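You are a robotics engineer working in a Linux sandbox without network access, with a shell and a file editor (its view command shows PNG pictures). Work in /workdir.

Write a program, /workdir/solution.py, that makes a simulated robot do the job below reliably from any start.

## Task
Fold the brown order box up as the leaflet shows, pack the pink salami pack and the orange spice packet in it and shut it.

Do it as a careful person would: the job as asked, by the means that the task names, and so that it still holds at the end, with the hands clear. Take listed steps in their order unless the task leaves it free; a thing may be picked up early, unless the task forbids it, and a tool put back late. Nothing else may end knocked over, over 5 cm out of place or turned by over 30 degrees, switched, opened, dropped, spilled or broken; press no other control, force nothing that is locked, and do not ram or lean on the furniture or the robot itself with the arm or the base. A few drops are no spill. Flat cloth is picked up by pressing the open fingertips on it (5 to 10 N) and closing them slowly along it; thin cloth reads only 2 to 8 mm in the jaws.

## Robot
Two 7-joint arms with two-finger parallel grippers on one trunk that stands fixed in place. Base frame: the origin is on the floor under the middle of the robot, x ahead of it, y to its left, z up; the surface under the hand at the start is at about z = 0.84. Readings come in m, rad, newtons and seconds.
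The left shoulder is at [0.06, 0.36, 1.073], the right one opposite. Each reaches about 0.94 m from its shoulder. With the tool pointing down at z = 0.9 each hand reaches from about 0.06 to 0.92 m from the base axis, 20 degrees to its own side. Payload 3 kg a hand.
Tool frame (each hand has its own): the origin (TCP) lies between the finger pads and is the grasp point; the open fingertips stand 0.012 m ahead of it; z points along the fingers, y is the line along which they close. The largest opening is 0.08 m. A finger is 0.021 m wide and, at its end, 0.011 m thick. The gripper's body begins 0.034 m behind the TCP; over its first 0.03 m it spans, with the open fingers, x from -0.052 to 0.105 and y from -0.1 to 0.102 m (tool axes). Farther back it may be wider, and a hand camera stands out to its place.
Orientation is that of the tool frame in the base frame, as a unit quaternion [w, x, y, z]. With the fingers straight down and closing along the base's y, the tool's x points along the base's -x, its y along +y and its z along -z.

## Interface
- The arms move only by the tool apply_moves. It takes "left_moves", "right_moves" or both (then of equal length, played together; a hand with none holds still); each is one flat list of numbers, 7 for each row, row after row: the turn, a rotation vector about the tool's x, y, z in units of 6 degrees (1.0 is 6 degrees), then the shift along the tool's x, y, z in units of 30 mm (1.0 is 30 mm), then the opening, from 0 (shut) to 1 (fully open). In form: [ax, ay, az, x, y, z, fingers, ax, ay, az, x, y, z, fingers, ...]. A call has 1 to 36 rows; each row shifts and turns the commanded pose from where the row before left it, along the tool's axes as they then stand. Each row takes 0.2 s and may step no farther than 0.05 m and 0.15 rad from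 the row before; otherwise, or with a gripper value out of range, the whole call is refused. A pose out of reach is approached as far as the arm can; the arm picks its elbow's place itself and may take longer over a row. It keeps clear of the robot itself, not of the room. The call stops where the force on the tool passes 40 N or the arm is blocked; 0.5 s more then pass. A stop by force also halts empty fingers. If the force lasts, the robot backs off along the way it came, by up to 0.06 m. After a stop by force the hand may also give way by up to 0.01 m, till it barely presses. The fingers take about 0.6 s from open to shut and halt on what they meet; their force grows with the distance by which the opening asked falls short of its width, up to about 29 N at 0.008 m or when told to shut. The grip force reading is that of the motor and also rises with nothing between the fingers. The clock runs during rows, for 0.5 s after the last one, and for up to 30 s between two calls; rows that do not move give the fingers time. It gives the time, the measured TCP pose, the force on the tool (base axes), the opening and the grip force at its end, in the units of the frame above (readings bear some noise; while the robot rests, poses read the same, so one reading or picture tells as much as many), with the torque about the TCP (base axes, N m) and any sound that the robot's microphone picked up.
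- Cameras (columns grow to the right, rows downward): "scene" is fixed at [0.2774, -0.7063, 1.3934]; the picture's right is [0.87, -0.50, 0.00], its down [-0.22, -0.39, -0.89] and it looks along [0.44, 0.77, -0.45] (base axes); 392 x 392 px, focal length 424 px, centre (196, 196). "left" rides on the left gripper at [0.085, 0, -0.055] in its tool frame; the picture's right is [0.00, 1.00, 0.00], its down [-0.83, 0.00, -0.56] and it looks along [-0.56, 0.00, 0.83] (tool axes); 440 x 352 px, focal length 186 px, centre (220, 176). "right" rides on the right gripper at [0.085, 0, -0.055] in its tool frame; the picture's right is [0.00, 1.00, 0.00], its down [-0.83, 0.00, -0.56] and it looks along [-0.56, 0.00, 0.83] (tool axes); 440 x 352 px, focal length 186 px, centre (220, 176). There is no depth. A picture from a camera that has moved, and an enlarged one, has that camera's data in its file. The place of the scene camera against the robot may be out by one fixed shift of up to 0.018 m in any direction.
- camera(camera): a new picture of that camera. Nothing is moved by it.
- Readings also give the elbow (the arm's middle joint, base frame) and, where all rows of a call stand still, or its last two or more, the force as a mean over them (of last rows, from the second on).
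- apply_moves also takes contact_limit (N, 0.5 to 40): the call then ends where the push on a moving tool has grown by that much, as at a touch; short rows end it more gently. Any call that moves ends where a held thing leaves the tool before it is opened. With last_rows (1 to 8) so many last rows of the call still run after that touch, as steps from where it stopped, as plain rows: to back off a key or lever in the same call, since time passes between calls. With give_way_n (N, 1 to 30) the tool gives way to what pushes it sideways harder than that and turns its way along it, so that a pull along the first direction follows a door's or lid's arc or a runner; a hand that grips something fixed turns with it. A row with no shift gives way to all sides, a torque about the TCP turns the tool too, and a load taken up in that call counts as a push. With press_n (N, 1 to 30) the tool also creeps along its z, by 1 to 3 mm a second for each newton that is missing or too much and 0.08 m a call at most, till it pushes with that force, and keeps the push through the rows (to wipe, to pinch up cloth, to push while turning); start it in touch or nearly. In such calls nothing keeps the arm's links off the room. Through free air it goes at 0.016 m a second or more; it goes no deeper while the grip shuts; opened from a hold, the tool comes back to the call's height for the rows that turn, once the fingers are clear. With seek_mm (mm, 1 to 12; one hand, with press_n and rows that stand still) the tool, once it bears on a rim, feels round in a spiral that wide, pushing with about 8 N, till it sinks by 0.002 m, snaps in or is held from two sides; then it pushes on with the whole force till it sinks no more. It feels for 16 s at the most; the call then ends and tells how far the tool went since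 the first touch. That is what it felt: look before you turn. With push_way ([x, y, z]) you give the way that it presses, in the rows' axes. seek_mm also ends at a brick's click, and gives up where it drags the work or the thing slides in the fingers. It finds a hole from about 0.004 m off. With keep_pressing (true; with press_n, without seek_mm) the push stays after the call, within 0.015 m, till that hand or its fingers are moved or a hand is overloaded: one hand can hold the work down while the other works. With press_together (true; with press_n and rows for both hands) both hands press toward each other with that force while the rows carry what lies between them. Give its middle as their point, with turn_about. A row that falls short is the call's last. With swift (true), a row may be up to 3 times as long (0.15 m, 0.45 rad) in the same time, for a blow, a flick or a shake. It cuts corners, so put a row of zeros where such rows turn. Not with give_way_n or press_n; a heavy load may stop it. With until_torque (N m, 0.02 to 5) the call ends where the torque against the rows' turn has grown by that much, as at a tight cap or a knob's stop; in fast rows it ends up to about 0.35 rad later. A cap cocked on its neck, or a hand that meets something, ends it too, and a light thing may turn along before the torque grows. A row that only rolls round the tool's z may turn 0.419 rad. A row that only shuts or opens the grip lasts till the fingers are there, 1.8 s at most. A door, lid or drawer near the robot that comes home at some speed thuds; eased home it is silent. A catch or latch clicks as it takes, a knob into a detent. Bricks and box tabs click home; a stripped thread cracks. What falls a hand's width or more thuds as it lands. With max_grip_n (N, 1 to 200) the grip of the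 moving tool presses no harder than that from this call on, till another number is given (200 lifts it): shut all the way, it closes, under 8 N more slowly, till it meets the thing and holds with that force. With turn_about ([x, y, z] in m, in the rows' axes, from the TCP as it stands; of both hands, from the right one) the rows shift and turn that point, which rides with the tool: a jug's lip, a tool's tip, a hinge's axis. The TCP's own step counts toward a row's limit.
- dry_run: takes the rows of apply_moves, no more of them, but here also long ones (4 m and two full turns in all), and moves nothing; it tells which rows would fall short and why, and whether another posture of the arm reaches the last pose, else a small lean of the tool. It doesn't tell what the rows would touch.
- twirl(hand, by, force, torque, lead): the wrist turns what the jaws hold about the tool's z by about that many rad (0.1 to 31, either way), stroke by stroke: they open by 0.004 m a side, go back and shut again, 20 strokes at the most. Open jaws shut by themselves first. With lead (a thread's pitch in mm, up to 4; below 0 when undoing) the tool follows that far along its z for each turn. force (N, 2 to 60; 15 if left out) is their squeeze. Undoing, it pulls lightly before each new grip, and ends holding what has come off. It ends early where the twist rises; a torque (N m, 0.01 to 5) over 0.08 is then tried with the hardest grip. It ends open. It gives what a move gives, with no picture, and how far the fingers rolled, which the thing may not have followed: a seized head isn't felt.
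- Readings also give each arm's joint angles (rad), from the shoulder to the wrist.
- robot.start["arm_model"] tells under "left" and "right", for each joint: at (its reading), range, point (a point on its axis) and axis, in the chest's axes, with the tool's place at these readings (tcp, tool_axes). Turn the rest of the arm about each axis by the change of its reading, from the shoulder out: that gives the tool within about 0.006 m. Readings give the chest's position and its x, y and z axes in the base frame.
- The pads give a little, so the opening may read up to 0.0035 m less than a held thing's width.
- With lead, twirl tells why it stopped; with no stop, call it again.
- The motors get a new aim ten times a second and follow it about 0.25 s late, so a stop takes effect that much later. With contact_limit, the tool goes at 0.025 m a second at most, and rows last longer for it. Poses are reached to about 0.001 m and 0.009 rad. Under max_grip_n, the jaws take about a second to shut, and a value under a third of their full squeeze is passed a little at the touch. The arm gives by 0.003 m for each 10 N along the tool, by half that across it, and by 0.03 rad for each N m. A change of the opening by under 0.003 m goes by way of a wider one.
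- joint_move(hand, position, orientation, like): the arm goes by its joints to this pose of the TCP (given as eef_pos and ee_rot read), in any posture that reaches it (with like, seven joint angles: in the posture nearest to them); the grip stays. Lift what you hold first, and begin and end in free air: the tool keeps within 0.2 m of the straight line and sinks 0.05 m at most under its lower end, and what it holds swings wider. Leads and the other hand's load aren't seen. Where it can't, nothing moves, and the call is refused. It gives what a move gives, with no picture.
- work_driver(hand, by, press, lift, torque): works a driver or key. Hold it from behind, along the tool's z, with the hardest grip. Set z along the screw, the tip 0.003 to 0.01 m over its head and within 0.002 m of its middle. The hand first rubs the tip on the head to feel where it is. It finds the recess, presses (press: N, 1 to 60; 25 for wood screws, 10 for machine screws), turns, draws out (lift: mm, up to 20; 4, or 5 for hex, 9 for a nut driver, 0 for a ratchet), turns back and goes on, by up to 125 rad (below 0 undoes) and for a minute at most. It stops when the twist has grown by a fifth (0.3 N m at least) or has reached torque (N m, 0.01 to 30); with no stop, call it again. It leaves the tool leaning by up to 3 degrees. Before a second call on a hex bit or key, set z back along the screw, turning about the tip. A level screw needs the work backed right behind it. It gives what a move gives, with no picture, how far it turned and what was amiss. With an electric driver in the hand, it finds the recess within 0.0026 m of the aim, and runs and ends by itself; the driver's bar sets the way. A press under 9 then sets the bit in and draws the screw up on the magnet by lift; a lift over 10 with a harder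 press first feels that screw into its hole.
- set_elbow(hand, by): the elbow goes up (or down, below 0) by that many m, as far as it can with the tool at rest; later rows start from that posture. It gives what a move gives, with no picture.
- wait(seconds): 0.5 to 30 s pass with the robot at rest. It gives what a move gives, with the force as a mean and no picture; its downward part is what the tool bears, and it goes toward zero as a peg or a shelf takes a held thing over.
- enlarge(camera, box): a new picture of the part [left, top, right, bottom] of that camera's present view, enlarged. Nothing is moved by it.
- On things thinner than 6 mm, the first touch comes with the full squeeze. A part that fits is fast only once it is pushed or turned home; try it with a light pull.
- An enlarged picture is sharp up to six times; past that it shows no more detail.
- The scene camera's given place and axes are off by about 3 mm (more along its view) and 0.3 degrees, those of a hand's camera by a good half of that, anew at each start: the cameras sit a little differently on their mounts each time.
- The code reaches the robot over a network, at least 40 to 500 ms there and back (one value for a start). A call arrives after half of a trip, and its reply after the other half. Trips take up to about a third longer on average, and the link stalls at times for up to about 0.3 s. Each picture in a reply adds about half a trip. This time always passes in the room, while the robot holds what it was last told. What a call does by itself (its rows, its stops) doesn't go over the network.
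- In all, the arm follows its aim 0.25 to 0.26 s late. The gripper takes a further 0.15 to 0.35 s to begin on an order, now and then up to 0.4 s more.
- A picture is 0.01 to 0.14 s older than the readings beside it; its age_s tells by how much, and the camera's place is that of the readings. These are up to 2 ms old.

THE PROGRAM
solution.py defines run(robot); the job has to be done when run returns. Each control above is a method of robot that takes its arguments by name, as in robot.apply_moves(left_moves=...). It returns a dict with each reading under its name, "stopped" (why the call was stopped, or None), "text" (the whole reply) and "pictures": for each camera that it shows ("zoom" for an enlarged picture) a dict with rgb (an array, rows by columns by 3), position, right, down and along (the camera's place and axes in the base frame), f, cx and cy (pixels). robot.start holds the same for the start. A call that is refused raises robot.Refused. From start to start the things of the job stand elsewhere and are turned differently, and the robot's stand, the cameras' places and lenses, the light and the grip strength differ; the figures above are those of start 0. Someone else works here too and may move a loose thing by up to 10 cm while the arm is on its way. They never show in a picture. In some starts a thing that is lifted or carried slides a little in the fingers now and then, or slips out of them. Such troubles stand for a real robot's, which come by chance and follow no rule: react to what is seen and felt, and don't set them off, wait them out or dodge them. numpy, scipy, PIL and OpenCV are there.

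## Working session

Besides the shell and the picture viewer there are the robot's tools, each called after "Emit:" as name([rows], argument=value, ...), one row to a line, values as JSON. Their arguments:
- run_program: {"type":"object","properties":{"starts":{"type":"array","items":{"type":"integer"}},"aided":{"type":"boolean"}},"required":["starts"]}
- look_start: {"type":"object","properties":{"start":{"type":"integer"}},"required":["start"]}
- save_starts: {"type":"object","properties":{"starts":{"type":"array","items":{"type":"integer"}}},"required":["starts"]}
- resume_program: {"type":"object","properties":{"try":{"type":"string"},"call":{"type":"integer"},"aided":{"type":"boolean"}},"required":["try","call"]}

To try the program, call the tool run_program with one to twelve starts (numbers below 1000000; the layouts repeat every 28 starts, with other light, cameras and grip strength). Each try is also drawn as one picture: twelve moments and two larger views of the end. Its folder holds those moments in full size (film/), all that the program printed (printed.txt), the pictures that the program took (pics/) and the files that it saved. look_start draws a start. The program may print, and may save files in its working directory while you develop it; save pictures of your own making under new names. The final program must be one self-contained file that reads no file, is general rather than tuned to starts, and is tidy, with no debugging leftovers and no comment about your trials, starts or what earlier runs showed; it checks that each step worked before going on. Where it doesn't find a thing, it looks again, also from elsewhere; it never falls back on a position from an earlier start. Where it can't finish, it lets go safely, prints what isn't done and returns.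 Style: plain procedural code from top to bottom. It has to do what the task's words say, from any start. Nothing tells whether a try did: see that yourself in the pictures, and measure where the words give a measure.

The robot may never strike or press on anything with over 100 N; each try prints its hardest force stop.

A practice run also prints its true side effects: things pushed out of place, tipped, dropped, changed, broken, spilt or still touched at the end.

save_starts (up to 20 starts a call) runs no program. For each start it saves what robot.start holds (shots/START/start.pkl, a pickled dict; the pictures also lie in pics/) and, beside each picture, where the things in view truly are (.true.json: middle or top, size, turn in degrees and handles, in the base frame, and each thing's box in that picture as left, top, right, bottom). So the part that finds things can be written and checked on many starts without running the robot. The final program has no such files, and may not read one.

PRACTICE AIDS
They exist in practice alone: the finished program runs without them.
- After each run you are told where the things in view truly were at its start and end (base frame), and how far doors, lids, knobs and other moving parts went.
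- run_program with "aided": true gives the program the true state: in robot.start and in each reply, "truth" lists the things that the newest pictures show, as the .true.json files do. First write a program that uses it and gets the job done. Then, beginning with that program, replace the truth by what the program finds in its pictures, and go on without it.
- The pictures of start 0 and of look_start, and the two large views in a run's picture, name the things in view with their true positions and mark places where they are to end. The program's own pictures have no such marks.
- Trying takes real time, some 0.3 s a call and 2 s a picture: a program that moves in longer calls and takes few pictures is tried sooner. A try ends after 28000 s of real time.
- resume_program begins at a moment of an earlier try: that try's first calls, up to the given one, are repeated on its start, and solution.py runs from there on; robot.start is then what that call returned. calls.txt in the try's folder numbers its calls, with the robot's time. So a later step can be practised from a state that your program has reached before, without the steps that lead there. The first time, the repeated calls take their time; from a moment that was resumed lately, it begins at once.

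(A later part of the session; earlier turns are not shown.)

```bash
cd /workdir/dev; cat p4_steps.py
```

```text
# ---------------------------------------------------------------- laying the blank ready

def counter_goal(inward, along, yaw):
    """The (x, y, yaw) of a place given from the counter's edge."""
    x, y, _ = rot_z(scene['bearing']) @ [scene['edge'] + inward, along, 0]
    return x, y, yaw + scene['bearing']


def work_line(tray_room):
    """How far along the counter the box is worked on: clear of tray and leaflet, within both arms' reach."""
    shoulder = SHOULDER[RIGHT] @ rot_z(scene['bearing'])[:2, :2]
    within_reach = shoulder[1] + np.sqrt(max(0, 745 ** 2 - (scene['edge'] + 70 - shoulder[0]) ** 2))
    return max(scene['tray'][1] + tray_room, scene['leaflet'][1] + 40, within_reach)


def work_place(tray_room):
    return counter_goal(np.clip(578 - scene['edge'], 58, 80), work_line(tray_room), -90)


def crowding(points, ahead=0, beside=0):
    """How far points on the counter come into the room of the tray or, with some margins, of the leaflet."""
    points = points * unit(-scene['bearing'])
    tray = 125 - np.abs(points - complex(*scene['tray']))
    leaflet = np.minimum(points.real + ahead - scene['leaflet'][0], scene['leaflet'][1] + beside - points.imag) + 10
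    return np.maximum(0, np.maximum(tray, leaflet))


def danger(place, yaw):
    """How far the flat blank crowds other things, or is too near to falling off the counter."""
    outline = place[..., None] + RIM_PLACE[::12] @ [1, 1j, 0] * unit(yaw)[..., None]
    inward = ((place + BLANK_MIDDLE * unit(yaw)) * unit(-scene['bearing'])).real - scene['edge']
    return crowding(outline).max(-1) + np.maximum(0, 60 - inward)


def slid(place, yaw, edge, way, length):
    """The blank's place and yaw after a finger has pushed at a point of its edge."""
    moment = (np.conj(edge - BLANK_MIDDLE) * way).imag
    travel = length / (1 + (moment / BLANK_RADIUS) ** 2)
    turn = np.degrees(travel * moment / BLANK_RADIUS ** 2)
    return place + BLANK_MIDDLE * (unit(yaw) - unit(yaw + turn)) + way * travel * unit(yaw + turn / 2), yaw + turn


def misplacement(place, yaw, goal):
    shift = place + BLANK_MIDDLE * unit(yaw) - complex(*goal[:2]) - BLANK_MIDDLE * unit(goal[2])
    return np.hypot(np.abs(shift), 2.5 * (yaw - goal[2]))


def choose_push(place, yaw, goal):
    """The first push (edge point, way, length) of the best row of pushes toward the goal, or None."""
    best, least = None, misplacement(place, yaw, goal) - 4
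    places, yaws, firsts = np.array([place]), np.array([yaw]), None
    for depth in range(6):
        after, turned_to = slid(places[:, None, None], yaws[:, None, None], PUSH_EDGES[:, None], PUSH_WAYS[:, None], PUSH_LENGTHS)
        finger = after + (PUSH_EDGES - 22 * PUSH_WAYS)[:, None] * unit(turned_to)
        dangers = danger(after, turned_to)
        allowed = ((np.abs(finger - complex(*SHOULDER[LEFT])) < 790) & (crowding(finger, 20, 100) == 0)
                   & (np.abs(turned_to - turned_to[..., :1]) < 35) & (dangers < dangers[..., :1] + 1))
        pushes = np.argwhere(np.logical_and.accumulate(allowed, axis=2) & (PUSH_LENGTHS > 0))
        if not len(pushes):
            break
        places, yaws = after[tuple(pushes.T)], turned_to[tuple(pushes.T)]
        firsts = firsts[pushes[:, 0]] if depth else pushes[:, 1:]
        costs = misplacement(places, yaws, goal) + 2 * dangers[tuple(pushes.T)] + 9 * depth
        order = np.argsort(costs)
        if costs[order[0]] < least:
            (point, length), least = firsts[order[0]], costs[order[0]]
            best = PUSH_EDGES[point], PUSH_WAYS[point], PUSH_LENGTHS[length]
        cells = np.round(np.c_[places.real / 25, places.imag / 25, yaws / 8])[order]
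        kept = order[np.sort(np.unique(cells, axis=0, return_index=True)[1])[:120]]
        places, yaws, firsts = places[kept], yaws[kept], firsts[kept]
    return best


def push_blank(robot, edge, way, length):
    place, yaw = complex(state['x'], state['y']), state['yaw']

    def finger(travel, gap, height):
        now, turned_to = slid(place, yaw, edge, way, travel)
        normal = way * unit(turned_to)
        slant = turned_to + np.angle(way, deg=True) - scene['bearing']
        point = now + edge * unit(turned_to) - normal * (gap + 9 * abs(cos(slant)) + 11 * abs(sin(slant)))
        return np.array([point.real, point.imag, scene['height'] + height + 12]), tool(180 + scene['bearing']), 0

    move(robot, LEFT, finger(0, 11, 40), finger(0, 11, 6), step=45)
    move_exactly(robot, LEFT, finger(0, 11, 1))
    move(robot, LEFT, *[finger(travel, 0, 1) for travel in np.linspace(0, length, length // 12 + 2)],
         finger(length, 0, 1), finger(length, 6, 1), finger(length, 8, 40))
    place, yaw = slid(place, yaw, edge, way, length)
    state.update(x=place.real, y=place.imag, yaw=yaw)


def lay_blank_ready(robot):
    """Push the blank by its edges to where both hands reach what they need of it."""
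    goal = counter_goal(62, work_line(320), -52)
    for _ in range(16):
        look_at_blank(robot)
        state['yaw'] = (state['yaw'] - goal[2] + 180) % 360 - 180 + goal[2]
        place = complex(state['x'], state['y'])
        off = misplacement(place, state['yaw'], goal)
        chosen = off > 20 and choose_push(place, state['yaw'], goal)
        if not chosen:
            break
        push_blank(robot, *chosen)
    require(off < 45, 'the flat box could not be laid ready')


# ---------------------------------------------------------------- back and front wall

def hold_base(robot, u):
    axes = tool(-90, 25)
    move(robot, RIGHT, put([u, 0, 30], axes, 0, (9, 0, 12)), put([u, 0, 7], axes, 0, (9, 0, 12)), step=20)
    bear_down(robot, RIGHT, 24)


def lift_edge(robot, hand, force, way, arc, axis, stages):
    """Lift a flat flap by pushing against its edge while rising along `arc`, a function of the angle."""
    push_till_felt(robot, hand, force, way)
    for first, last in zip(stages, stages[1:]):
        angles = np.linspace(first, last, int((last - first) / 2.3) + 2)[1:]
        push(robot, hand, force, turned((first + 5) * np.array(axis)) @ way,
             *[shifted(hand, arc(angle) - arc(first)) for angle in angles])


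def lift_lid_end(robot):
    """Bend the back wall up a little, so that a finger gets under the far end of the lid."""
    edge, way = np.array([-100, 181.8, 0]), np.array([0.33, -0.944, 0])

    def arc(angle):
        return np.array([0, 135.4 * cos(angle), 135.4 * sin(angle)])

    def finger(point):
        return put(point, tool(199), 0, (0, -11, 12))

    move(robot, LEFT, finger(edge - 10 * way + 60 * UP), finger(edge - 10 * way + 6 * UP), step=40)
    move_exactly(robot, LEFT, finger(edge - 10 * way + 0.7 * UP))
    lift_edge(robot, LEFT, 8, way, arc, (1, 0, 0), (0, 14, 42))
    low = edge + arc(12) - arc(0)
    move(robot, LEFT, *[shifted(LEFT, arc(angle) - arc(42) - (42 - angle) / 7 * way) for angle in np.linspace(38.5, 14, 8)],
         finger(low - 7 * way), finger(low - 13 * way), finger(low - 30 * way + 50 * UP))


def tuck_pinch_pose(back_wall, lid, tuck, opening=0, rise=0):
    """The fingers on the end of the tuck, in line with it, for these angles of the three creases."""
    point = (lid_hinge(back_wall) + rot_x(back_wall + lid) @ [-45, 89.7, 0]
             + rot_x(back_wall + lid + tuck) @ [0, 45, 0] + rise * UP)
    return put(point, rot_x(back_wall + lid + tuck - 90) @ tool(180), opening, (0, 0, 0))


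def fold_back_wall(robot):
    """Raise the back wall with the lid on it, and fold it far over so that it stays up."""
    def scoop(angle, radius=204, opening=80):
        point = [-45, 46.4 + radius * cos(angle), radius * sin(angle)]
        return put(point, rot_x(-20) @ tool(180), opening, (0, opening / 2, 0))

    move(robot, RIGHT, put([60, -20, 120], tool(-90, 25)), step=45)
    hold_base(robot, -30)
    if card_point('tuck', 0, 251)[2] < 25:
        look(robot, [LEFT])
        lift_lid_end(robot)
        look(robot, [LEFT], {'back wall': 12})
        require(card_point('tuck', 0, 251)[2] > 22, 'the lid did not come up off the counter')
    move(robot, RIGHT, put([-30, 0, 30], tool(-90, 25), 0, (9, 0, 12)))
    hold_base(robot, 60)

    now = bearing(card_point('tuck', 0, 251)[1:] - [46.4, 0])
    move(robot, LEFT, scoop(now + 13, 250), scoop(now, 222), step=40)
    move(robot, LEFT, scoop(now - 7.5, 212), step=15)
    move(robot, LEFT, *[scoop(angle, 204, np.interp(angle, (50, 75), (80, 24))) for angle in np.arange(now - 7.5, 85, 3.3)])
    move(robot, LEFT, scoop(88, 195, 24), step=12)
    move(robot, LEFT, tuck_pinch_pose(90, 12, 4, 24), step=12)
    state.update({'back wall': 90, 'lid': 3, 'tuck': 1})
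    pinch(robot, LEFT, 'tuck')
    move(robot, RIGHT, shifted(RIGHT, [0, -10, 20]), shifted(RIGHT, [90, -40, 55]), shifted(RIGHT, [200, -80, 130]), step=40)

    for first, last, lid, tuck in ((90, 110, 12, 10), (110, 130, 10, 6), (130, 148, 5, 0), (148, 120, 3, 0), (120, 81, 3, 0)):
        angles = np.linspace(first, last, abs(last - first) // 5 + 2)[1:]
        move(robot, LEFT, *[tuck_pinch_pose(angle, lid, tuck, rise=1) for angle in angles], step=48, swing=8)
    done.add('back wall folded')
    drag_to_edge(robot)


def drag_to_edge(robot):
    """Drag the blank by its tuck till the front wall sticks out over the counter's edge, and let go."""
    carry(robot, LEFT, counter_goal(53, work_line(340) + 5, -90))
    grip(robot, LEFT, 56)
    move(robot, LEFT, backed_off(aim[LEFT], 50))
    look(robot, BOTH, {'back wall': 66})


def overhang():
    """How far the front wall's crease, at the right hand's place, lies in from the counter's edge."""
    return (put([62, -46.4, 0], np.eye(3), spot=(0, 0, 0))[0] @ rot_z(scene['bearing']))[0] - scene['edge']


def raise_back_wall(robot):
    if 'back wall folded' not in done:
        fold_back_wall(robot)
    for _ in range(2):
        if -20 < overhang() < 22 and abs(state['yaw'] + 90 - scene['bearing']) < 12:
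            break
        pose = tuck_pinch_pose(state['back wall'], state['lid'], state['tuck'], 50)
        move(robot, LEFT, backed_off(pose, 50, 30), backed_off(pose, 40), pose)
        pinch(robot, LEFT, 'tuck')
        move(robot, LEFT, tuck_pinch_pose(81, 3, 0, rise=1), step=12)
        drag_to_edge(robot)
    require(state['back wall'] > 50, 'the back wall does not stay up')
    require(-20 < overhang() < 22, "the front wall does not stick out over the counter's edge")


def front_pinch_pose(side, u, lean, angle, opening=0, rise=0):
    """The fingers on the front wall's upper edge, near one of its ends."""
    point = [side * u, -46.4 - 50 * cos(angle), 1.5 + 50 * sin(angle) + rise]
    return put(point, rot_x(90 - angle) @ tool(90 - 90 * side, lean), opening, (0, 0, 0))


def turn_up_front_wall(robot):
    """Pinch the front wall where it sticks out, turn it up, and slide the blank back onto the counter."""
    def wall(angle, opening=0, rise=0):
        return front_pinch_pose(RIGHT, 62, 12, angle, opening, rise)

    grip(robot, RIGHT, 40)
    swing_to(robot, RIGHT, backed_off(wall(0, 40), 45, 120), [0.91, 0.74, 0.26, 2.08, -2.06, 1.57, 1.19])
    move(robot, RIGHT, backed_off(wall(0, 40), 45), step=40)
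    move(robot, RIGHT, wall(0, 40), step=15)
    pinch(robot, RIGHT, 'front wall')
    state['front wall'] = 44
    move(robot, RIGHT, *[wall(angle) for angle in np.linspace(0, 98, 19)[1:]], wall(92), wall(86, rise=0.5))
    carry(robot, RIGHT, work_place(340))
    move(robot, RIGHT, *[wall(angle) for angle in (78, 70, 62, 54)])
    grip(robot, RIGHT, 40)
    move(robot, RIGHT, backed_off(aim[RIGHT], 40), backed_off(aim[RIGHT], 40, 60))
    look(robot, BOTH, {'front wall': 44})


def fold_front_wall(robot):
    """Raise the front wall, and push it far over so that it stays upright."""
    def finger(angle, radius=50, gap=0):
        point = [-35, -46.4 - gap, 1.5] + rot_x(-angle) @ [0, -radius, -1.5]
        return put(point, tool(-90), 0, (-9, 0, 12))

    if state['front wall'] < 25:
        turn_up_front_wall(robot)
        require(state['front wall'] > 25, 'the front wall did not come up')
    holder = tool(0, 25)
    move(robot, RIGHT, put([145, 0, 90], holder, 64), put([145, 0, 30], holder, 64), step=40)
    move(robot, RIGHT, put([145, 0, 7], holder, 64, (9, 0, 12)), step=20)
    bear_down(robot, RIGHT, 26)

    now = state['front wall'] + 4
    move(robot, LEFT, finger(80, 110, 50), finger(now, 50, 20), step=40)
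    for first, last in ((now, 130), (130, 150), (150, 166), (166, 130), (130, 80)):
        move(robot, LEFT, *[finger(angle) for angle in np.linspace(first, last, int(abs(last - first) / 5) + 3)])
    move(robot, LEFT, finger(75, 50, 10), shifted(LEFT, [-80, -20, 70]))
    ease_off(robot, RIGHT)
    move(robot, RIGHT, shifted(RIGHT, [20, 0, 80]))
    look(robot, BOTH, {'front wall': 84, ('front ear', LEFT): -9, ('front ear', RIGHT): -9})
    require(state['front wall'] > 77, 'the front wall does not stay upright')


# ---------------------------------------------------------------- the side walls

def hold_front_wall(robot, hand):
    """Pinch the front wall, and hold the box down by it."""
    u, lean = (62, 34) if hand == LEFT else (56, 28)
    pose = front_pinch_pose(hand, u, lean, state['front wall'], 32)
    move(robot, hand, backed_off(pose, 60, 60), backed_off(pose, 45), step=40)
    move(robot, hand, pose, step=15)
    pinch(robot, hand, 'front wall')
    move(robot, hand, front_pinch_pose(hand, u, lean, 88, rise=0.5))
    state['front wall'] = 88
    bear_down(robot, hand, 12)


def release(robot, hand, opening):
    ease_off(robot, hand)
    grip(robot, hand, opening)
    move(robot, hand, backed_off(aim[hand], 60))


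def fold_back_ear(robot, side):
    """Push the ear in by its outer corner, then stroke it against the back wall."""
    wall = state['back wall']
    pushed_wall, leans, height = (max(76, wall), (28, 28, 25, 18, 15), 46) if side == RIGHT else (88, (20, 20, 14, 8, 8), 41)

    def corner(ear, wall, yaw, lean, gap):
        point = [0, 46.4, 1.5] + rot_x(wall) @ [side * (84.9 + 42.6 * cos(ear)), 42, 42.6 * sin(ear)]
        return put(point, tool(-90 + side * yaw, lean), 80, (3, side * (54 + gap), 4))

    def stroke(u, gap):
        point = [side * u, 44.9 + height * cos(wall) / sin(wall) - gap, height]
        return put(point, tool(-90, leans[4]), 64, (-9, side * 46, 12))

    start = corner(0, wall, 45, leans[0], 10)
    move(robot, side, backed_off(start, 70, 30), backed_off(start, 40), step=40)
    move(robot, side, start, step=15)
    move(robot, side, corner(0, wall, 45, leans[0], -2), corner(12, pushed_wall, 42, leans[1], -2),
         corner(30, pushed_wall, 25, leans[2], -2), corner(55, (pushed_wall + wall) / 2, 5, leans[3], 0), step=6, swing=4.5)
    move(robot, side, stroke(92, 14), stroke(75, 11), stroke(60, 10), step=8)
    move(robot, side, stroke(92, 10), step=6)
    move(robot, side, stroke(105, 10), backed_off(stroke(105, 10), 60), step=20)


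def fold_front_ear(robot, side):
    """Push the ear in from the front, then stroke it against the front wall."""
    def finger(u, v, z=36):
        return put([side * u, v, z], tool(-90), 48, (9, side * 38, 12))

    move(robot, side, finger(102, -80, 100), finger(102, -80))
    move(robot, side, finger(102, -37), finger(102, -37), finger(62, -37), step=8)
    move(robot, side, finger(92, -37), step=7)
    move(robot, side, finger(110, -37), finger(130, -31, 70))


def lift_side(robot, side):
    """Bend the end of the side strip up, so that a finger gets under it."""
    def arc(angle):
        return np.array([side * 64 * cos(angle), 0, 64 * sin(angle) + min(9, 0.45 * angle)])

    def finger(z):
        return put([side * 224, -24, z], tool(-90), 0, (0, side * 11, 12))

    move(robot, side, finger(60), step=40)
    move(robot, side, finger(6))
    move_exactly(robot, side, finger(1.2))
    lift_edge(robot, side, 6, np.array([-side, 0, 0]), arc, (0, -side, 0), (0, 12, 28, 45))
    move(robot, side, *[shifted(side, arc(angle) - arc(45)) for angle in (38, 30, 22)])
    move(robot, side, shifted(side, [side * 15, 0, 0]))


def raise_side(robot, side):
    """Scoop the side strip up against the ears, and bend its end over them."""
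    def finger(u, z, opening=80):
        return put([side * u, -22, z], rot_y(side * 20) @ tool(-90), opening, (0, -side * opening / 2, 12))

    move(robot, side, finger(232, 60), finger(230, 7), finger(214, 7), step=20)
    angles = np.arange(10, 91, 4)
    move(robot, side, *[finger(84.3 + radius * cos(angle), radius * sin(angle) - 11, np.interp(angle, (40, 90), (80, 40)))
                        for angle, radius in zip(angles, np.interp(angles, (8, 30), (128, 123)))])
    move(robot, side, *[finger(88 + 48 * cos(angle), 63 + 48 * sin(angle), 40) for angle in range(100, 171, 10)])
    move(robot, side, finger(52, 92, 40), finger(100, 102, 40), finger(160, 100, 40), step=12)


def wall_pose(side, z, opening, lean=0):
    """The fingers astride a side wall."""
    return put([side * 85, -12, z], tool(-90, lean), opening)


def roll_side(robot, side, lean):
    """Roll the inner wall down over the ears with one finger, and squeeze the double wall together."""
    def finger(u, z, opening=64):
        return put([side * u, -12, z], tool(-90, lean), opening, (0, side * opening / 2, 12))

    move(robot, side, finger(190, 135), finger(190, 94), step=40)
    move(robot, side, finger(150, 94), finger(110, 97), finger(75, 92), finger(63, 78), finger(61, 60),
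         finger(61, 60, 48), finger(61, 58, 32), finger(61, 52, 32), step=8)
    move(robot, side, finger(62, 40, 30), finger(64, 28, 28), finger(68, 26, 24), step=6)
    move(robot, side, wall_pose(side, 26, 0, lean), step=2, max_grip_n=200)
    grip(robot, side, 0)
    state.update({('outer wall', side): 90, ('wall top', side): 70, ('inner wall', side): 110})
    require(7 < reading[side]['opening'] < 16, 'the inner wall did not roll in')


def behind_tuck_pose(angle, radius=203, gap=0):
    """The left hand's far finger behind the end of the upright lid."""
    point = [-45, 46.4 + radius * cos(angle) + gap, 1.5 + radius * sin(angle)]
    return put(point, tool(180, 20), 48, (0, 24, 0))


def stand_back_wall(robot):
    now = bearing(card_point('tuck', 0, 251)[1:] - [46.4, 1.5])
    move(robot, LEFT, behind_tuck_pose(now + 18, 260), behind_tuck_pose(now, 240), behind_tuck_pose(now, 204, 22), step=40)
    move(robot, LEFT, *[behind_tuck_pose(angle) for angle in np.linspace(now, 93, 18)])
    state['back wall'] = 84


def click_home(robot, side, heard_before):
    """Slide the lightly closed fingers down the double wall till its tab clicks into the base."""
    move(robot, side, *[aim[side]] * 4, max_grip_n=5)
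    for force in (12, 20, 30, 30):
        if not any('click' in sound for sound in sounds[heard_before:]):
            push(robot, side, force, -UP)
    require(any('click' in sound for sound in sounds[heard_before:]), "the side wall's tab did not click home")
    locked = [(name, side) for name in ('front ear', 'back ear', 'outer wall', 'wall top', 'inner wall')]
    state.update(dict.fromkeys(locked, 90))
    done.update(locked)


def hold_side_wall(robot, side):
    """Press a side wall fully home with the palm, and hold the box by it."""
    move(robot, side, wall_pose(side, 30, 24), step=15)
    move(robot, side, wall_pose(side, 21, 24), step=5)
    push_till_felt(robot, side, 25, -UP)
    grip(robot, side, 0, max_grip_n=200)
    bear_down(robot, side, 16)


def build_side(robot, side):
    """Fold one side: the ears in, the outer wall up, the inner wall over and home. The hand stays on it."""
    if ('inner wall', side) in done:
        return
    hold_front_wall(robot, -side)
    look(robot, [side])
    if state['outer wall', side] < 20:
        if state['back ear', side] < 58:
            fold_back_ear(robot, side)
        if state['front ear', side] < 65:
            fold_front_ear(robot, side)
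        look(robot, [side], {'back wall': state['back wall'] - 8 * (side == RIGHT), ('back ear', side): 72, ('front ear', side): 85})
        require(state['back ear', side] > 55 and state['front ear', side] > 60, 'the ears do not stay folded in')
        lift_side(robot, side)
        raise_side(robot, side)
        look(robot, [side], {('outer wall', side): 46, ('wall top', side): 33})
        require(state['outer wall', side] > 20, 'the side wall did not come up')
    if side == RIGHT and np.hypot(*box_origin()[:2] - work_place(240)[:2]) > 15:
        ease_off(robot, LEFT)
        carry(robot, LEFT, work_place(240))
        bear_down(robot, LEFT, 12)
        look(robot, [RIGHT])
    heard_before = len(sounds)
    roll_side(robot, side, 10 if side == RIGHT else 0)
    if side == RIGHT:
        release(robot, LEFT, 48)
        look(robot, [LEFT])
        stand_back_wall(robot)
    click_home(robot, side, heard_before)
    if side == RIGHT:
        move(robot, LEFT, behind_tuck_pose(86), behind_tuck_pose(79), step=12)
    ease_off(robot, side)
    grip(robot, side, 24)
    hold_side_wall(robot, side)


def open_lid_wide(robot):
    """Bend the lid back out of the way, with the left hand astride the tuck."""
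    def finger(angle):
        radius = np.interp(angle, (20, 75), (100, 125))
        return put([-45, 52 + radius * cos(angle), 64 + radius * sin(angle)], tool(180, 20), 48, (0, -24, 12))

    move(robot, LEFT, finger(95), step=10)
    for first, last in ((95, 50), (50, -8), (-8, 60)):
        move(robot, LEFT, *[finger(angle) for angle in np.linspace(first, last, 17)[1:]])
    move(robot, LEFT, shifted(LEFT, [-150, -60, 40]))


def build_right_side(robot):
    build_side(robot, RIGHT)
    open_lid_wide(robot)
    release(robot, RIGHT, 30)
    look(robot, BOTH, {'lid': -45})
    require(state['lid'] < -25, 'the lid does not stay open')


def build_left_side(robot):
    build_side(robot, LEFT)
    release(robot, RIGHT, 32)
```

```bash
cd /workdir/dev; cat p5_lid.py hook.py build.py last.sh
```

```text
# ---------------------------------------------------------------- the lid's flaps

def lid_point(elevation, u, radius, inward=0):
    """A point of the lid's plane for a lid that rises at `elevation` from straight back."""
    return lid_hinge(state['back wall']) + rot_x(elevation) @ [u, radius, inward]


def lid_elevation():
    return state['back wall'] + state['lid']


def fold_wing(robot, side):
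    """Raise the lid by its wing, pinch the wing and turn it in, then smooth it down onto the lid."""
    def under(u, v, z, opening=80):
        return put([side * u, v, z], tool(90 - 90 * side, 45), opening, (0, -side * opening / 2, 12))

    def pinched(elevation, angle, opening=0):
        axes = rot_x(elevation) @ rot_y(-side * angle)
        point = lid_point(elevation, side * 77, 53) + axes @ [side * 37, 0, 0]
        return put(point, axes @ rot_x(-90) @ tool(90 - 90 * side, 52), opening, (0, 0, 0))

    def smoothing(elevation, angle, distance, opening=56):
        point = lid_point(elevation, side * 77, 48) + rot_x(elevation) @ rot_y(-side * angle) @ [side * distance, 0, -1.5]
        return put(point, rot_y(side * 18) @ tool(-90, 15), opening, (0, -side * opening / 2, 12))

    low = lid_point(lid_elevation(), 0, 67) - 30 * UP
    high = lid_hinge(state['back wall']) + [0, 14, 44]
    move(robot, side, under(170, low[1], low[2] + 90), under(150, low[1], low[2] + 10), step=40)
    move(robot, side, under(112, *low[1:]), step=15)
    move(robot, side, *[under(112 - 8 * t, low[1] + (high[1] - low[1]) * t, low[2] + (high[2] - low[2]) * sin(90 * t), 80 - 48 * t)
                        for t in np.linspace(0, 1, 9)[1:]])
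    move(robot, side, pinched(78, 0, 24), step=10)
    pinch(robot, side, 'wing')
    move(robot, side, *[pinched(np.interp(t, (0, 0.4, 1), (78, 48, 55)), 90 * t) for t in np.linspace(0, 1, 17)[1:]], swing=8)
    grip(robot, side, 12)
    move(robot, side, smoothing(48, 90, 30, 24), smoothing(40, 105, 32), smoothing(28, 125, 36), step=6)
    move(robot, side, smoothing(15, 145, 40), smoothing(7, 163, 41), step=6)
    move(robot, side, smoothing(12, 150, 38), smoothing(25, 120, 35), smoothing(32, 85, 35), step=4)
    move(robot, side, smoothing(35, 75, 40), smoothing(35, 80, 80))
    move(robot, side, shifted(side, [side * 80, -30, 80]))


def fold_tuck(robot):
    """Raise the lid, pinch the tuck and fold it in while the lid goes back again."""
    axes = tool(180, 10)

    def behind(elevation, radius, opening=48, gap=0):
        return put(lid_point(elevation, -25, radius) + [0, gap + 1.5, 0], axes, opening, (0, opening / 2, 0))

    def pinched(elevation, angle, opening=0):
        point = lid_point(elevation, -25, 89.7) + rot_x(elevation + angle) @ [0, 44, 0]
        return put(point, rot_x(elevation + angle - 90) @ axes, opening, (0, 0, 0))

    now = lid_elevation()
    move(robot, LEFT, behind(60, 210), behind(now, 175), behind(now - 6, 144, gap=10), step=40)
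    move(robot, LEFT, *[behind(e, np.interp(e, (now, 80), (138, 132)), np.interp(e, (55, 80), (48, 24)))
                        for e in np.linspace(now - 6, 78, 11)])
    move(robot, LEFT, pinched(78, 3, 24), step=10)
    pinch(robot, LEFT, 'tuck')
    move(robot, LEFT, *[pinched(78 - 73 * t, 3 + 107 * t) for t in np.linspace(0, 1, 16)[1:]])
    move(robot, LEFT, *[pinched(5 + 25 * t, 110 - 50 * t) for t in np.linspace(0, 1, 11)[1:]])
    grip(robot, LEFT, 30)
    move(robot, LEFT, backed_off(aim[LEFT], 50))


def take_side_wall(robot, side):
    """Hold the box by a side wall, unless the hand does so already."""
    if reading[side]['force'][2] < 8:
        move(robot, side, wall_pose(side, 130, 24), wall_pose(side, 75, 24), step=40)
        hold_side_wall(robot, side)


def prepare_right_wing(robot):
    take_side_wall(robot, LEFT)
    look(robot, [RIGHT])
    if state['wing', RIGHT] < 85:
        fold_wing(robot, RIGHT)
    release(robot, LEFT, 24)
    look(robot, BOTH, {('wing', RIGHT): 97})
    require(state['wing', RIGHT] > 82, 'the right wing does not stay folded')


def prepare_left_wing(robot):
    take_side_wall(robot, RIGHT)
    look(robot, [LEFT])
    if state['wing', LEFT] < 85:
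        fold_wing(robot, LEFT)
    look(robot, [LEFT], {('wing', LEFT): 97})
    require(state['wing', LEFT] > 82, 'the left wing does not stay folded')


def prepare_tuck(robot):
    take_side_wall(robot, RIGHT)
    if state['tuck'] < 35:
        fold_tuck(robot)
    release(robot, RIGHT, 24)
    look(robot, BOTH, {'tuck': 55})
    require(state['tuck'] > 35, 'the tuck does not stay folded')


# ---------------------------------------------------------------- packing

def grasp_pose(middle, direction, height, opening):
    """The right hand upright across a packet, with its camera toward the robot's right."""
    return np.array([*middle, scene['height'] + height]), tool((direction - 20) % 180 - 160), opening


def pick_up(robot, name):
    length, width = PACKETS[name]
    found = search_packet(robot, name)
    for _ in range(4):
        move(robot, RIGHT, grasp_pose(*found, PACKET_TOP + 90, 80), step=40)
        closer = find_packet(take_view(robot, RIGHT), name, length, width) or search_packet(robot, name)
        moved, found = np.linalg.norm(closer[0] - found[0]), closer
        if moved < 10:
            break
    scene[name] = found[0]
    move(robot, RIGHT, grasp_pose(*found, PACKET_TOP + 30, width + 20), grasp_pose(*found, PACKET_TOP + 1, width + 20), step=12)
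    grip(robot, RIGHT, 0, max_grip_n=25)
    require(abs(reading[RIGHT]['opening'] - width) < 7, f'the right hand did not get hold of the {name}')


def pack(robot, name, floor):
    """Lay a packet lengthwise into the box, on what lies `floor` above the counter there."""
    width = PACKETS[name][1]
    pick_up(robot, name)
    move(robot, RIGHT, backed_off(aim[RIGHT], 80), step=15)
    look(robot, [LEFT])
    middle = (state['front wall'] - state['back wall']) / 2 + 4
    axes = rot_x(7) @ tool(0)
    move(robot, RIGHT, put([190, -10, 95], axes), put([0, middle - 5, 95], axes), step=20)
    require(reading[RIGHT]['opening'] > width - 7, f'the {name} slipped out of the hand')
    move(robot, RIGHT, put([0, middle, max(47, floor + 10)], axes), step=8)
    grip(robot, RIGHT, width + 6, max_grip_n=200)
    move(robot, RIGHT, backed_off(aim[RIGHT], 60), step=15)


def pack_salami(robot):
    pack(robot, 'salami pack', 3)


def pack_spice(robot):
    pack(robot, 'spice packet', 21)


# ---------------------------------------------------------------- shutting

def hold_wall_top(robot):
    """Hold the box down with the right fingertips, clear of the lid's way."""
    def fingers(u, z):
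        return put([u, -6, z], tool(0, 35), 56, (3, 0, 12))

    if reading[RIGHT]['force'][2] < 8:
        move(robot, RIGHT, fingers(150, 130), fingers(90, 80), step=40)
        move(robot, RIGHT, fingers(90, 66), step=10)
        bear_down(robot, RIGHT, 25)


def bring_lid_over(robot):
    """Push the lid over from behind, far enough that it stays half shut."""
    def finger(elevation, radius, gap=1.5):
        hinge = lid_hinge(np.interp(elevation, (60, 180), (state['back wall'], 90)))
        return put(hinge + rot_x(elevation) @ [-10, radius, -gap], tool(180, 10), 0, (0, -11, 12))

    now = lid_elevation()
    behind = card_point('tuck', 0, 251)[1] + 25
    move(robot, LEFT, put([-10, behind + 11, 215], tool(180, 10)), step=40)
    move(robot, LEFT, put([-10, behind + 11, 130], tool(180, 10)), finger(now - 12, 104), step=20)
    stations = [(e, r) for e, r in ((45, 92), (60, 88), (90, 82), (105, 78), (125, 75), (146, 75), (160, 75), (171, 75)) if e > now]
    move(robot, LEFT, *[finger(*station) for station in stations], step=7)
    move(robot, LEFT, finger(155, 75), finger(135, 75), finger(120, 75), step=5)
    move(robot, LEFT, shifted(LEFT, [-30, 10, 70]))


def guide_tuck_in(robot):
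    """Bend the tuck under with the near finger, and lower it behind the front wall."""
    def finger(back_wall, elevation, angle, distance, gap=0):
        point = (lid_hinge(back_wall) + rot_x(elevation) @ [-10, 89.7, 0]
                 + rot_x(elevation + angle) @ [0, distance, -1.5 - gap])
        return put(point, rot_x(6) @ tool(180), 80, (0, -40, 12))

    wall, now, tuck = state['back wall'], lid_elevation(), state['tuck']
    move(robot, LEFT, backed_off(finger(wall, now, tuck, 38, 40), 30), finger(wall, now, tuck, 38, 8), step=30)
    move(robot, LEFT, finger(wall, (now + 136) / 2, 75, 37), finger(wall, 136, 92, 36), finger(85, 136, 100, 36),
         finger(81, 138, 108, 35), step=5)
    move(robot, LEFT, finger(81, 146, 106, 35), finger(81, 152, 104, 34), finger(82, 156, 102, 32), step=4)
    move(robot, LEFT, shifted(LEFT, [0, -10, 4]), step=3)
    move(robot, LEFT, shifted(LEFT, [0, 0, 60]))


def press_lid_down(robot):
    def finger(elevation, rise=0):
        return put(lid_point(elevation, -10, 72, -1.5) + rise * UP, tool(180), 0, (0, -11, 12))

    now = min(lid_elevation(), 176)
    move(robot, LEFT, finger(now, 60), finger(now, 6), step=30)
    move(robot, LEFT, *[finger(elevation) for elevation in np.linspace(now, 181, 9)], step=4)
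    move(robot, LEFT, finger(181, 10), finger(181, 60), step=15)


def square_back_wall(robot):
    def finger(v, z):
        return put([-10, v, z], tool(180), 0, (0, -11, 12))

    move(robot, LEFT, finger(72, 110), finger(72, 52), step=25)
    move(robot, LEFT, finger(48, 52), step=3)
    move(robot, LEFT, finger(56, 52), step=2)
    move(robot, LEFT, finger(70, 52), finger(70, 110))


def shut_lid(robot):
    look(robot, BOTH)
    hold_wall_top(robot)
    look(robot, [LEFT])
    if lid_elevation() < 120:
        bring_lid_over(robot)
        look(robot, [LEFT], {'back wall': 89, 'lid': 42, 'tuck': 55})
        require(lid_elevation() > 112, 'the lid does not stay half shut')
    if state['tuck'] < 80 and lid_elevation() < 150:
        guide_tuck_in(robot)
        look(robot, [LEFT], {'back wall': 86, 'lid': 68, 'tuck': 102})
        require(lid_elevation() > 146, 'the tuck did not go in behind the front wall')
    press_lid_down(robot)
    square_back_wall(robot)
    ease_off(robot, RIGHT)
    move(robot, RIGHT, shifted(RIGHT, [0, 0, 12]), shifted(RIGHT, [70, 0, 90]))
    look(robot, BOTH, {'back wall': 88, 'lid': 92, 'tuck': 88})
    require(abs(lid_elevation() - 180) < 6, 'the lid does not stay shut')


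# ---------------------------------------------------------------- the job

def let_go(robot):
    """Open both hands and lift them clear."""
    for hand in BOTH:
        try:
            ease_off(robot, hand)
            grip(robot, hand, min(80, reading[hand]['opening'] + 16), max_grip_n=200)
            clear = max(0, scene['height'] + 220 - aim[hand][0][2])
            move(robot, hand, backed_off(aim[hand], 40), backed_off(aim[hand], 40, clear), slack=150)
        except (Failed, robot.Refused) as trouble:
            print(f'while letting go: {trouble}')


def attempt(robot, step):
    """Do a step; where it fails, let go, look again and try anew."""
    for tries in range(3):
        try:
            if tries and step not in (survey, lay_blank_ready):
                look(robot, BOTH)
            step(robot)
            return True
        except (Failed, robot.Refused) as trouble:
            print(f'{step.__name__}: {trouble}')
            let_go(robot)
    return False


STEPS = [survey, lay_blank_ready, calibrate, raise_back_wall, fold_front_wall, build_right_side, build_left_side,
         prepare_right_wing, prepare_left_wing, prepare_tuck, pack_salami, pack_spice, shut_lid]


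def begin(robot):
    note(robot.start)
    scene.update(height=840., bearing=0.)
    state.update(dict.fromkeys(CREASES, 0), x=0., y=0., yaw=0., blur=0.)
    state.update({('mount', hand, k): 0. for hand in BOTH for k in range(6)})
    for hand in BOTH:
        aim[hand] = (reading[hand]['place'], reading[hand]['axes'], 80)


def run(robot):
    begin(robot)
    for number, step in enumerate(STEPS):
        if not attempt(robot, step):
            print('Not done:', ', '.join(left.__name__.replace('_', ' ') for left in STEPS[number:]))
            return
    print('The box is folded, packed and shut.')

# ================= dev hook =================
import pickle, base64, sys, time, traceback, zlib
np.set_printoptions(precision=1, suppress=True, linewidth=220)
TR = {}
DEV = dict(n=0, fits=0, t0=time.time(), clock=0)
def log(*a):
    with open('log.txt', 'a') as f: print(*a, file=f)
def short(name):
    if isinstance(name, str): return {'front wall': 'FW', 'back wall': 'BW', 'lid': 'L', 'tuck': 'TF'}.get(name, name)
    return 'LR'[name[1] > 0] + {'front ear': 'FE', 'back ear': 'BE', 'wing': 'W', 'outer wall': 'OW', 'wall top': 'WT', 'inner wall': 'IW'}[name[0]]
def true_name(name):
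    if isinstance(name, str): return {'tuck': 'tuck flap'}.get(name, name)
    return NAME[name[1]] + ' ' + {'wing': 'lid wing'}.get(name[0], name[0])
def true_state():
    out = {}
    b = TR.get('brown order box')
    if b and not b.get('old'):
        c = np.array(b['centre'][:2]) * 1000; a = b['yaw']; P = [c]
        for n, l in {'front wall': (0, -46.4), 'back wall': (0, 46.4), 'left outer wall': (-88.3, 0), 'right outer wall': (88.3, 0)}.items():
            if n in TR and not TR[n].get('old'): P.append(np.array(TR[n]['pivot'][:2]) * 1000 - rot_z(a)[:2, :2] @ l)
        c = np.mean(P, 0); out.update(x=c[0], y=c[1], yaw=a, tilt=b.get('tilt'))
    for name in CREASES:
        t = TR.get(true_name(name))
        if t and not t.get('old') and 'now' in t: out[name] = t['now']
    return out
def angles_text(s, skip_done=True):
    return ' '.join(f'{short(n)}={s[n]:.0f}' for n in CREASES if n in s and abs(s[n]) > 0.9 and not (skip_done and n in done and abs(s[n] - 90) < 4))
def true_text():
    s = true_state(); text = angles_text(s)
    if 'x' in s:
        d = to_box(np.array([s['x'], s['y'], 840]))
        text += f" | box {d[0]:.0f},{d[1]:.0f},{(s['yaw'] - state['yaw'] + 180) % 360 - 180:.0f}" + (f" tilt {s['tilt']}" if s['tilt'] else '')
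    for n in ('pink salami pack', 'orange spice packet'):
        if n in TR and not TR[n].get('old'):
            d = to_box(np.array(TR[n]['centre']) * 1000)
            if abs(d[0]) < 150 and abs(d[1]) < 150: text += f" | {n.split()[1]} {d} {(TR[n]['yaw'] - state['yaw'] + 90) % 180 - 90:.0f} t{TR[n].get('tilt')}"
    return text
class Proxy:
    def __init__(self, robot):
        self.robot, self.start, self.Refused = robot, robot.start, robot.Refused
        self.take(robot.start)
    def take(self, r):
        if 'truth' in r:
            tt = r['truth']; tt = tt['things'] if isinstance(tt, dict) else tt
            for t in TR.values(): t['old'] = True
            for t in tt: TR[t['name'].replace('brown order box ', '')] = dict(t)
        DEV['clock'] = r.get('clock') or DEV['clock']
    def peek(self):
        if 'truth' in self.start:
            DEV['n'] += 1; self.take(self.robot.camera(camera='scene'))
    def __getattr__(self, method):
        def call(**k):
            try: r = getattr(self.robot, method)(**k)
            except self.Refused as e:
                DEV['n'] += 1; log('  REFUSED', method, str(e)[:300]); raise
            DEV['n'] += 1; self.take(r)
            if method in ('apply_moves', 'joint_move'):
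                hand = LEFT if 'left_moves' in k or k.get('hand') == 'left' else RIGHT
                n = DEV['n']
                if TRACE: self.peek()
                f = [s for s in traceback.extract_stack() if s.name not in ('call', 'move', 'push', 'grip', 'push_till_felt', 'move_exactly')][-1]
                q = r[NAME[hand] + '_ee_rot']; axes = Rotation.from_quat([q[1], q[2], q[3], q[0]]).as_matrix()
                tip = to_box(np.array(r[NAME[hand] + '_eef_pos']) * 1000 + 12 * axes[:, 2])
                F = np.array(r.get(NAME[hand] + '_mean force', r[NAME[hand] + '_ft_force'])) @ rot_z(state['yaw'])
                ex = [l.replace("hand out of reach, approached as far as the arm can", "OOR")[:170] for l in r['text'].split('\n') if l.strip() and not l.startswith(('left_', 'right_', 'chest', 'clock', 'taken')) and 'force on the tool changed' not in l and 'times;' not in l and 'stops so far' not in l and 'joints allow' not in l]
                log(f" {n} {f.name}:{f.lineno} {NAME[hand][0].upper()} {tip[0]:.0f},{tip[1]:.0f},{tip[2]:.1f} F{F[0]:.0f},{F[1]:.0f},{F[2]:.0f} w{r[NAME[hand] + '_gripper_width'] * 1000:.1f}",
                    ('q' + ','.join(f'{x:.1f}' for x in r[NAME[hand] + '_joint angles'])) if JOINTS else '', '|', true_text() if TRACE else '', *(['!!', ex] if ex else []))
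            return r
        return call
_make_view = make_view
def make_view(picture, hand):
    view = _make_view(picture, hand)
    view['raw'] = {k: (np.array(picture[k]) if k != 'rgb' else np.array(picture['rgb'], np.uint8)) for k in ('rgb', 'position', 'right', 'down', 'along', 'f', 'cx', 'cy')}
    return view
_fit_box = fit_box
def fit_box(views, *args, **kw):
    DEV['fits'] += 1; before = dict(state); DEV['robot'].peek(); true = true_state(); t0 = time.time()
    try: _fit_box(views, *args, **kw)
    finally:
        pickle.dump(dict(views=[(v['raw'], v['hand']) for v in views], args=args, kw=kw, before=before, after=dict(state), true=true, scene=dict(scene), done=set(done), step=DEV.get('step'), reading=dict(reading)),
                    open(f"fit{DEV['fits']:03d}.pkl", 'wb'))
        err = ''
        if 'x' in true: err = f"err {state['x'] - true['x']:.1f},{state['y'] - true['y']:.1f},{(state['yaw'] - true['yaw'] + 180) % 360 - 180:.1f} "
        err += ' '.join(f'{short(n)}{state[n] - true[n]:+.0f}' for n in CREASES if n in true and abs(state[n] - true[n]) > 2.5 and n not in done)
        log(f" FIT{DEV['fits']} {''.join(NAME[v['hand']][0] for v in views)} {state['x']:.0f},{state['y']:.0f},{state['yaw']:.1f} {angles_text(state)} cov{covered(views):.2f} mis{mismatch(views, state):.2f} {time.time() - t0:.1f}s || {err}")
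_attempt = attempt
def attempt(robot, step):
    DEV['step'] = step.__name__
    log(f"== {step.__name__} call {DEV['n']} t={DEV['clock']} real {time.time() - DEV['t0']:.0f}s")
    pickle.dump(dict(state=state, scene=scene, aim=aim, done=done, sounds=sounds, reading=reading, n=DEV['n'], fits=DEV['fits']), open(f'at_{step.__name__}.pkl', 'wb'))
    if step.__name__ == STOP_AT: return False
    ok = _attempt(robot, step)
    if step.__name__ in ('survey', 'calibrate'):
        log('  scene', {k: np.round(v, 1).tolist() for k, v in scene.items()}, 'mount', np.round([state['mount', h, k] for h in BOTH for k in range(6)], 2).tolist(), 'blur %.2f' % state['blur'])
    return ok
_print = print
def print(*a, **k):
    if not k: log('PRINT', *a)
    _print(*a, **k)
_let_go = let_go
def let_go(robot):
    if NO_RETRY: raise SystemExit
    _let_go(robot)
_run = run
_begin = begin
def begin(robot):
    _begin(robot)
    if RESUME:
        saved = pickle.loads(zlib.decompress(base64.b64decode(RESUME[1])))
        state.update(saved['state']); scene.update(saved['scene']); aim.update(saved['aim']); done.update(saved['done']); sounds.extend(saved['sounds'])
        for h in BOTH:
            if h not in reading: reading[h] = saved['reading'][h]
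        DEV.update(n=saved['n'], fits=saved['fits'])
        STEPS[:] = STEPS[[s.__name__ for s in STEPS].index(RESUME[0]):]
def run(robot):
    DEV['robot'] = proxy = Proxy(robot)
    if RESUME and 'left_eef_pos' not in robot.start:
        saved = pickle.loads(zlib.decompress(base64.b64decode(RESUME[1]))); reading.update(saved['reading'])
    try: _run(proxy)
    except SystemExit: pass
    except Exception:
        log(traceback.format_exc()); raise
    log(f"== end call {DEV['n']} t={DEV['clock']} real {time.time() - DEV['t0']:.0f}s")
"""build.py [final] [trace] [joints] [noretry] [stop=STEP] [resume=RUN:STEP]"""
import sys, glob, pickle, base64, zlib, py_compile
A=sys.argv[1:]; opt=dict(a.split('=') for a in A if '=' in a)
src='\n'.join(open(f).read().rstrip('\n')+'\n\n' for f in sorted(glob.glob('/workdir/dev/p[0-9]_*.py'))).rstrip('\n')+'\n'
if 'final' not in A:
    res=None
    if 'resume' in opt:
        r,step=opt['resume'].split(':'); d=glob.glob(f'/workdir/runs/{int(r):03d}_*')[0]
        raw=open(f'{d}/at_{step}.pkl','rb').read(); res=(step,base64.b64encode(zlib.compress(raw)).decode())
        print('resume',d.split('/')[-1],'call',pickle.loads(raw)['n'])
    src+=f"\nTRACE={'trace' in A}; JOINTS={'joints' in A}; NO_RETRY={'noretry' in A}; STOP_AT={opt.get('stop')!r}; RESUME={res!r}\n"+open('/workdir/dev/hook.py').read()
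    if 'extra' in opt: src+=open('/workdir/dev/'+opt['extra']).read()
open('/workdir/solution.py','w').write(src); py_compile.compile('/workdir/solution.py',doraise=True)
R=$(ls -d /workdir/runs/* | tail -1); cat $(find $R -name log.txt) | cut -c1-260
```

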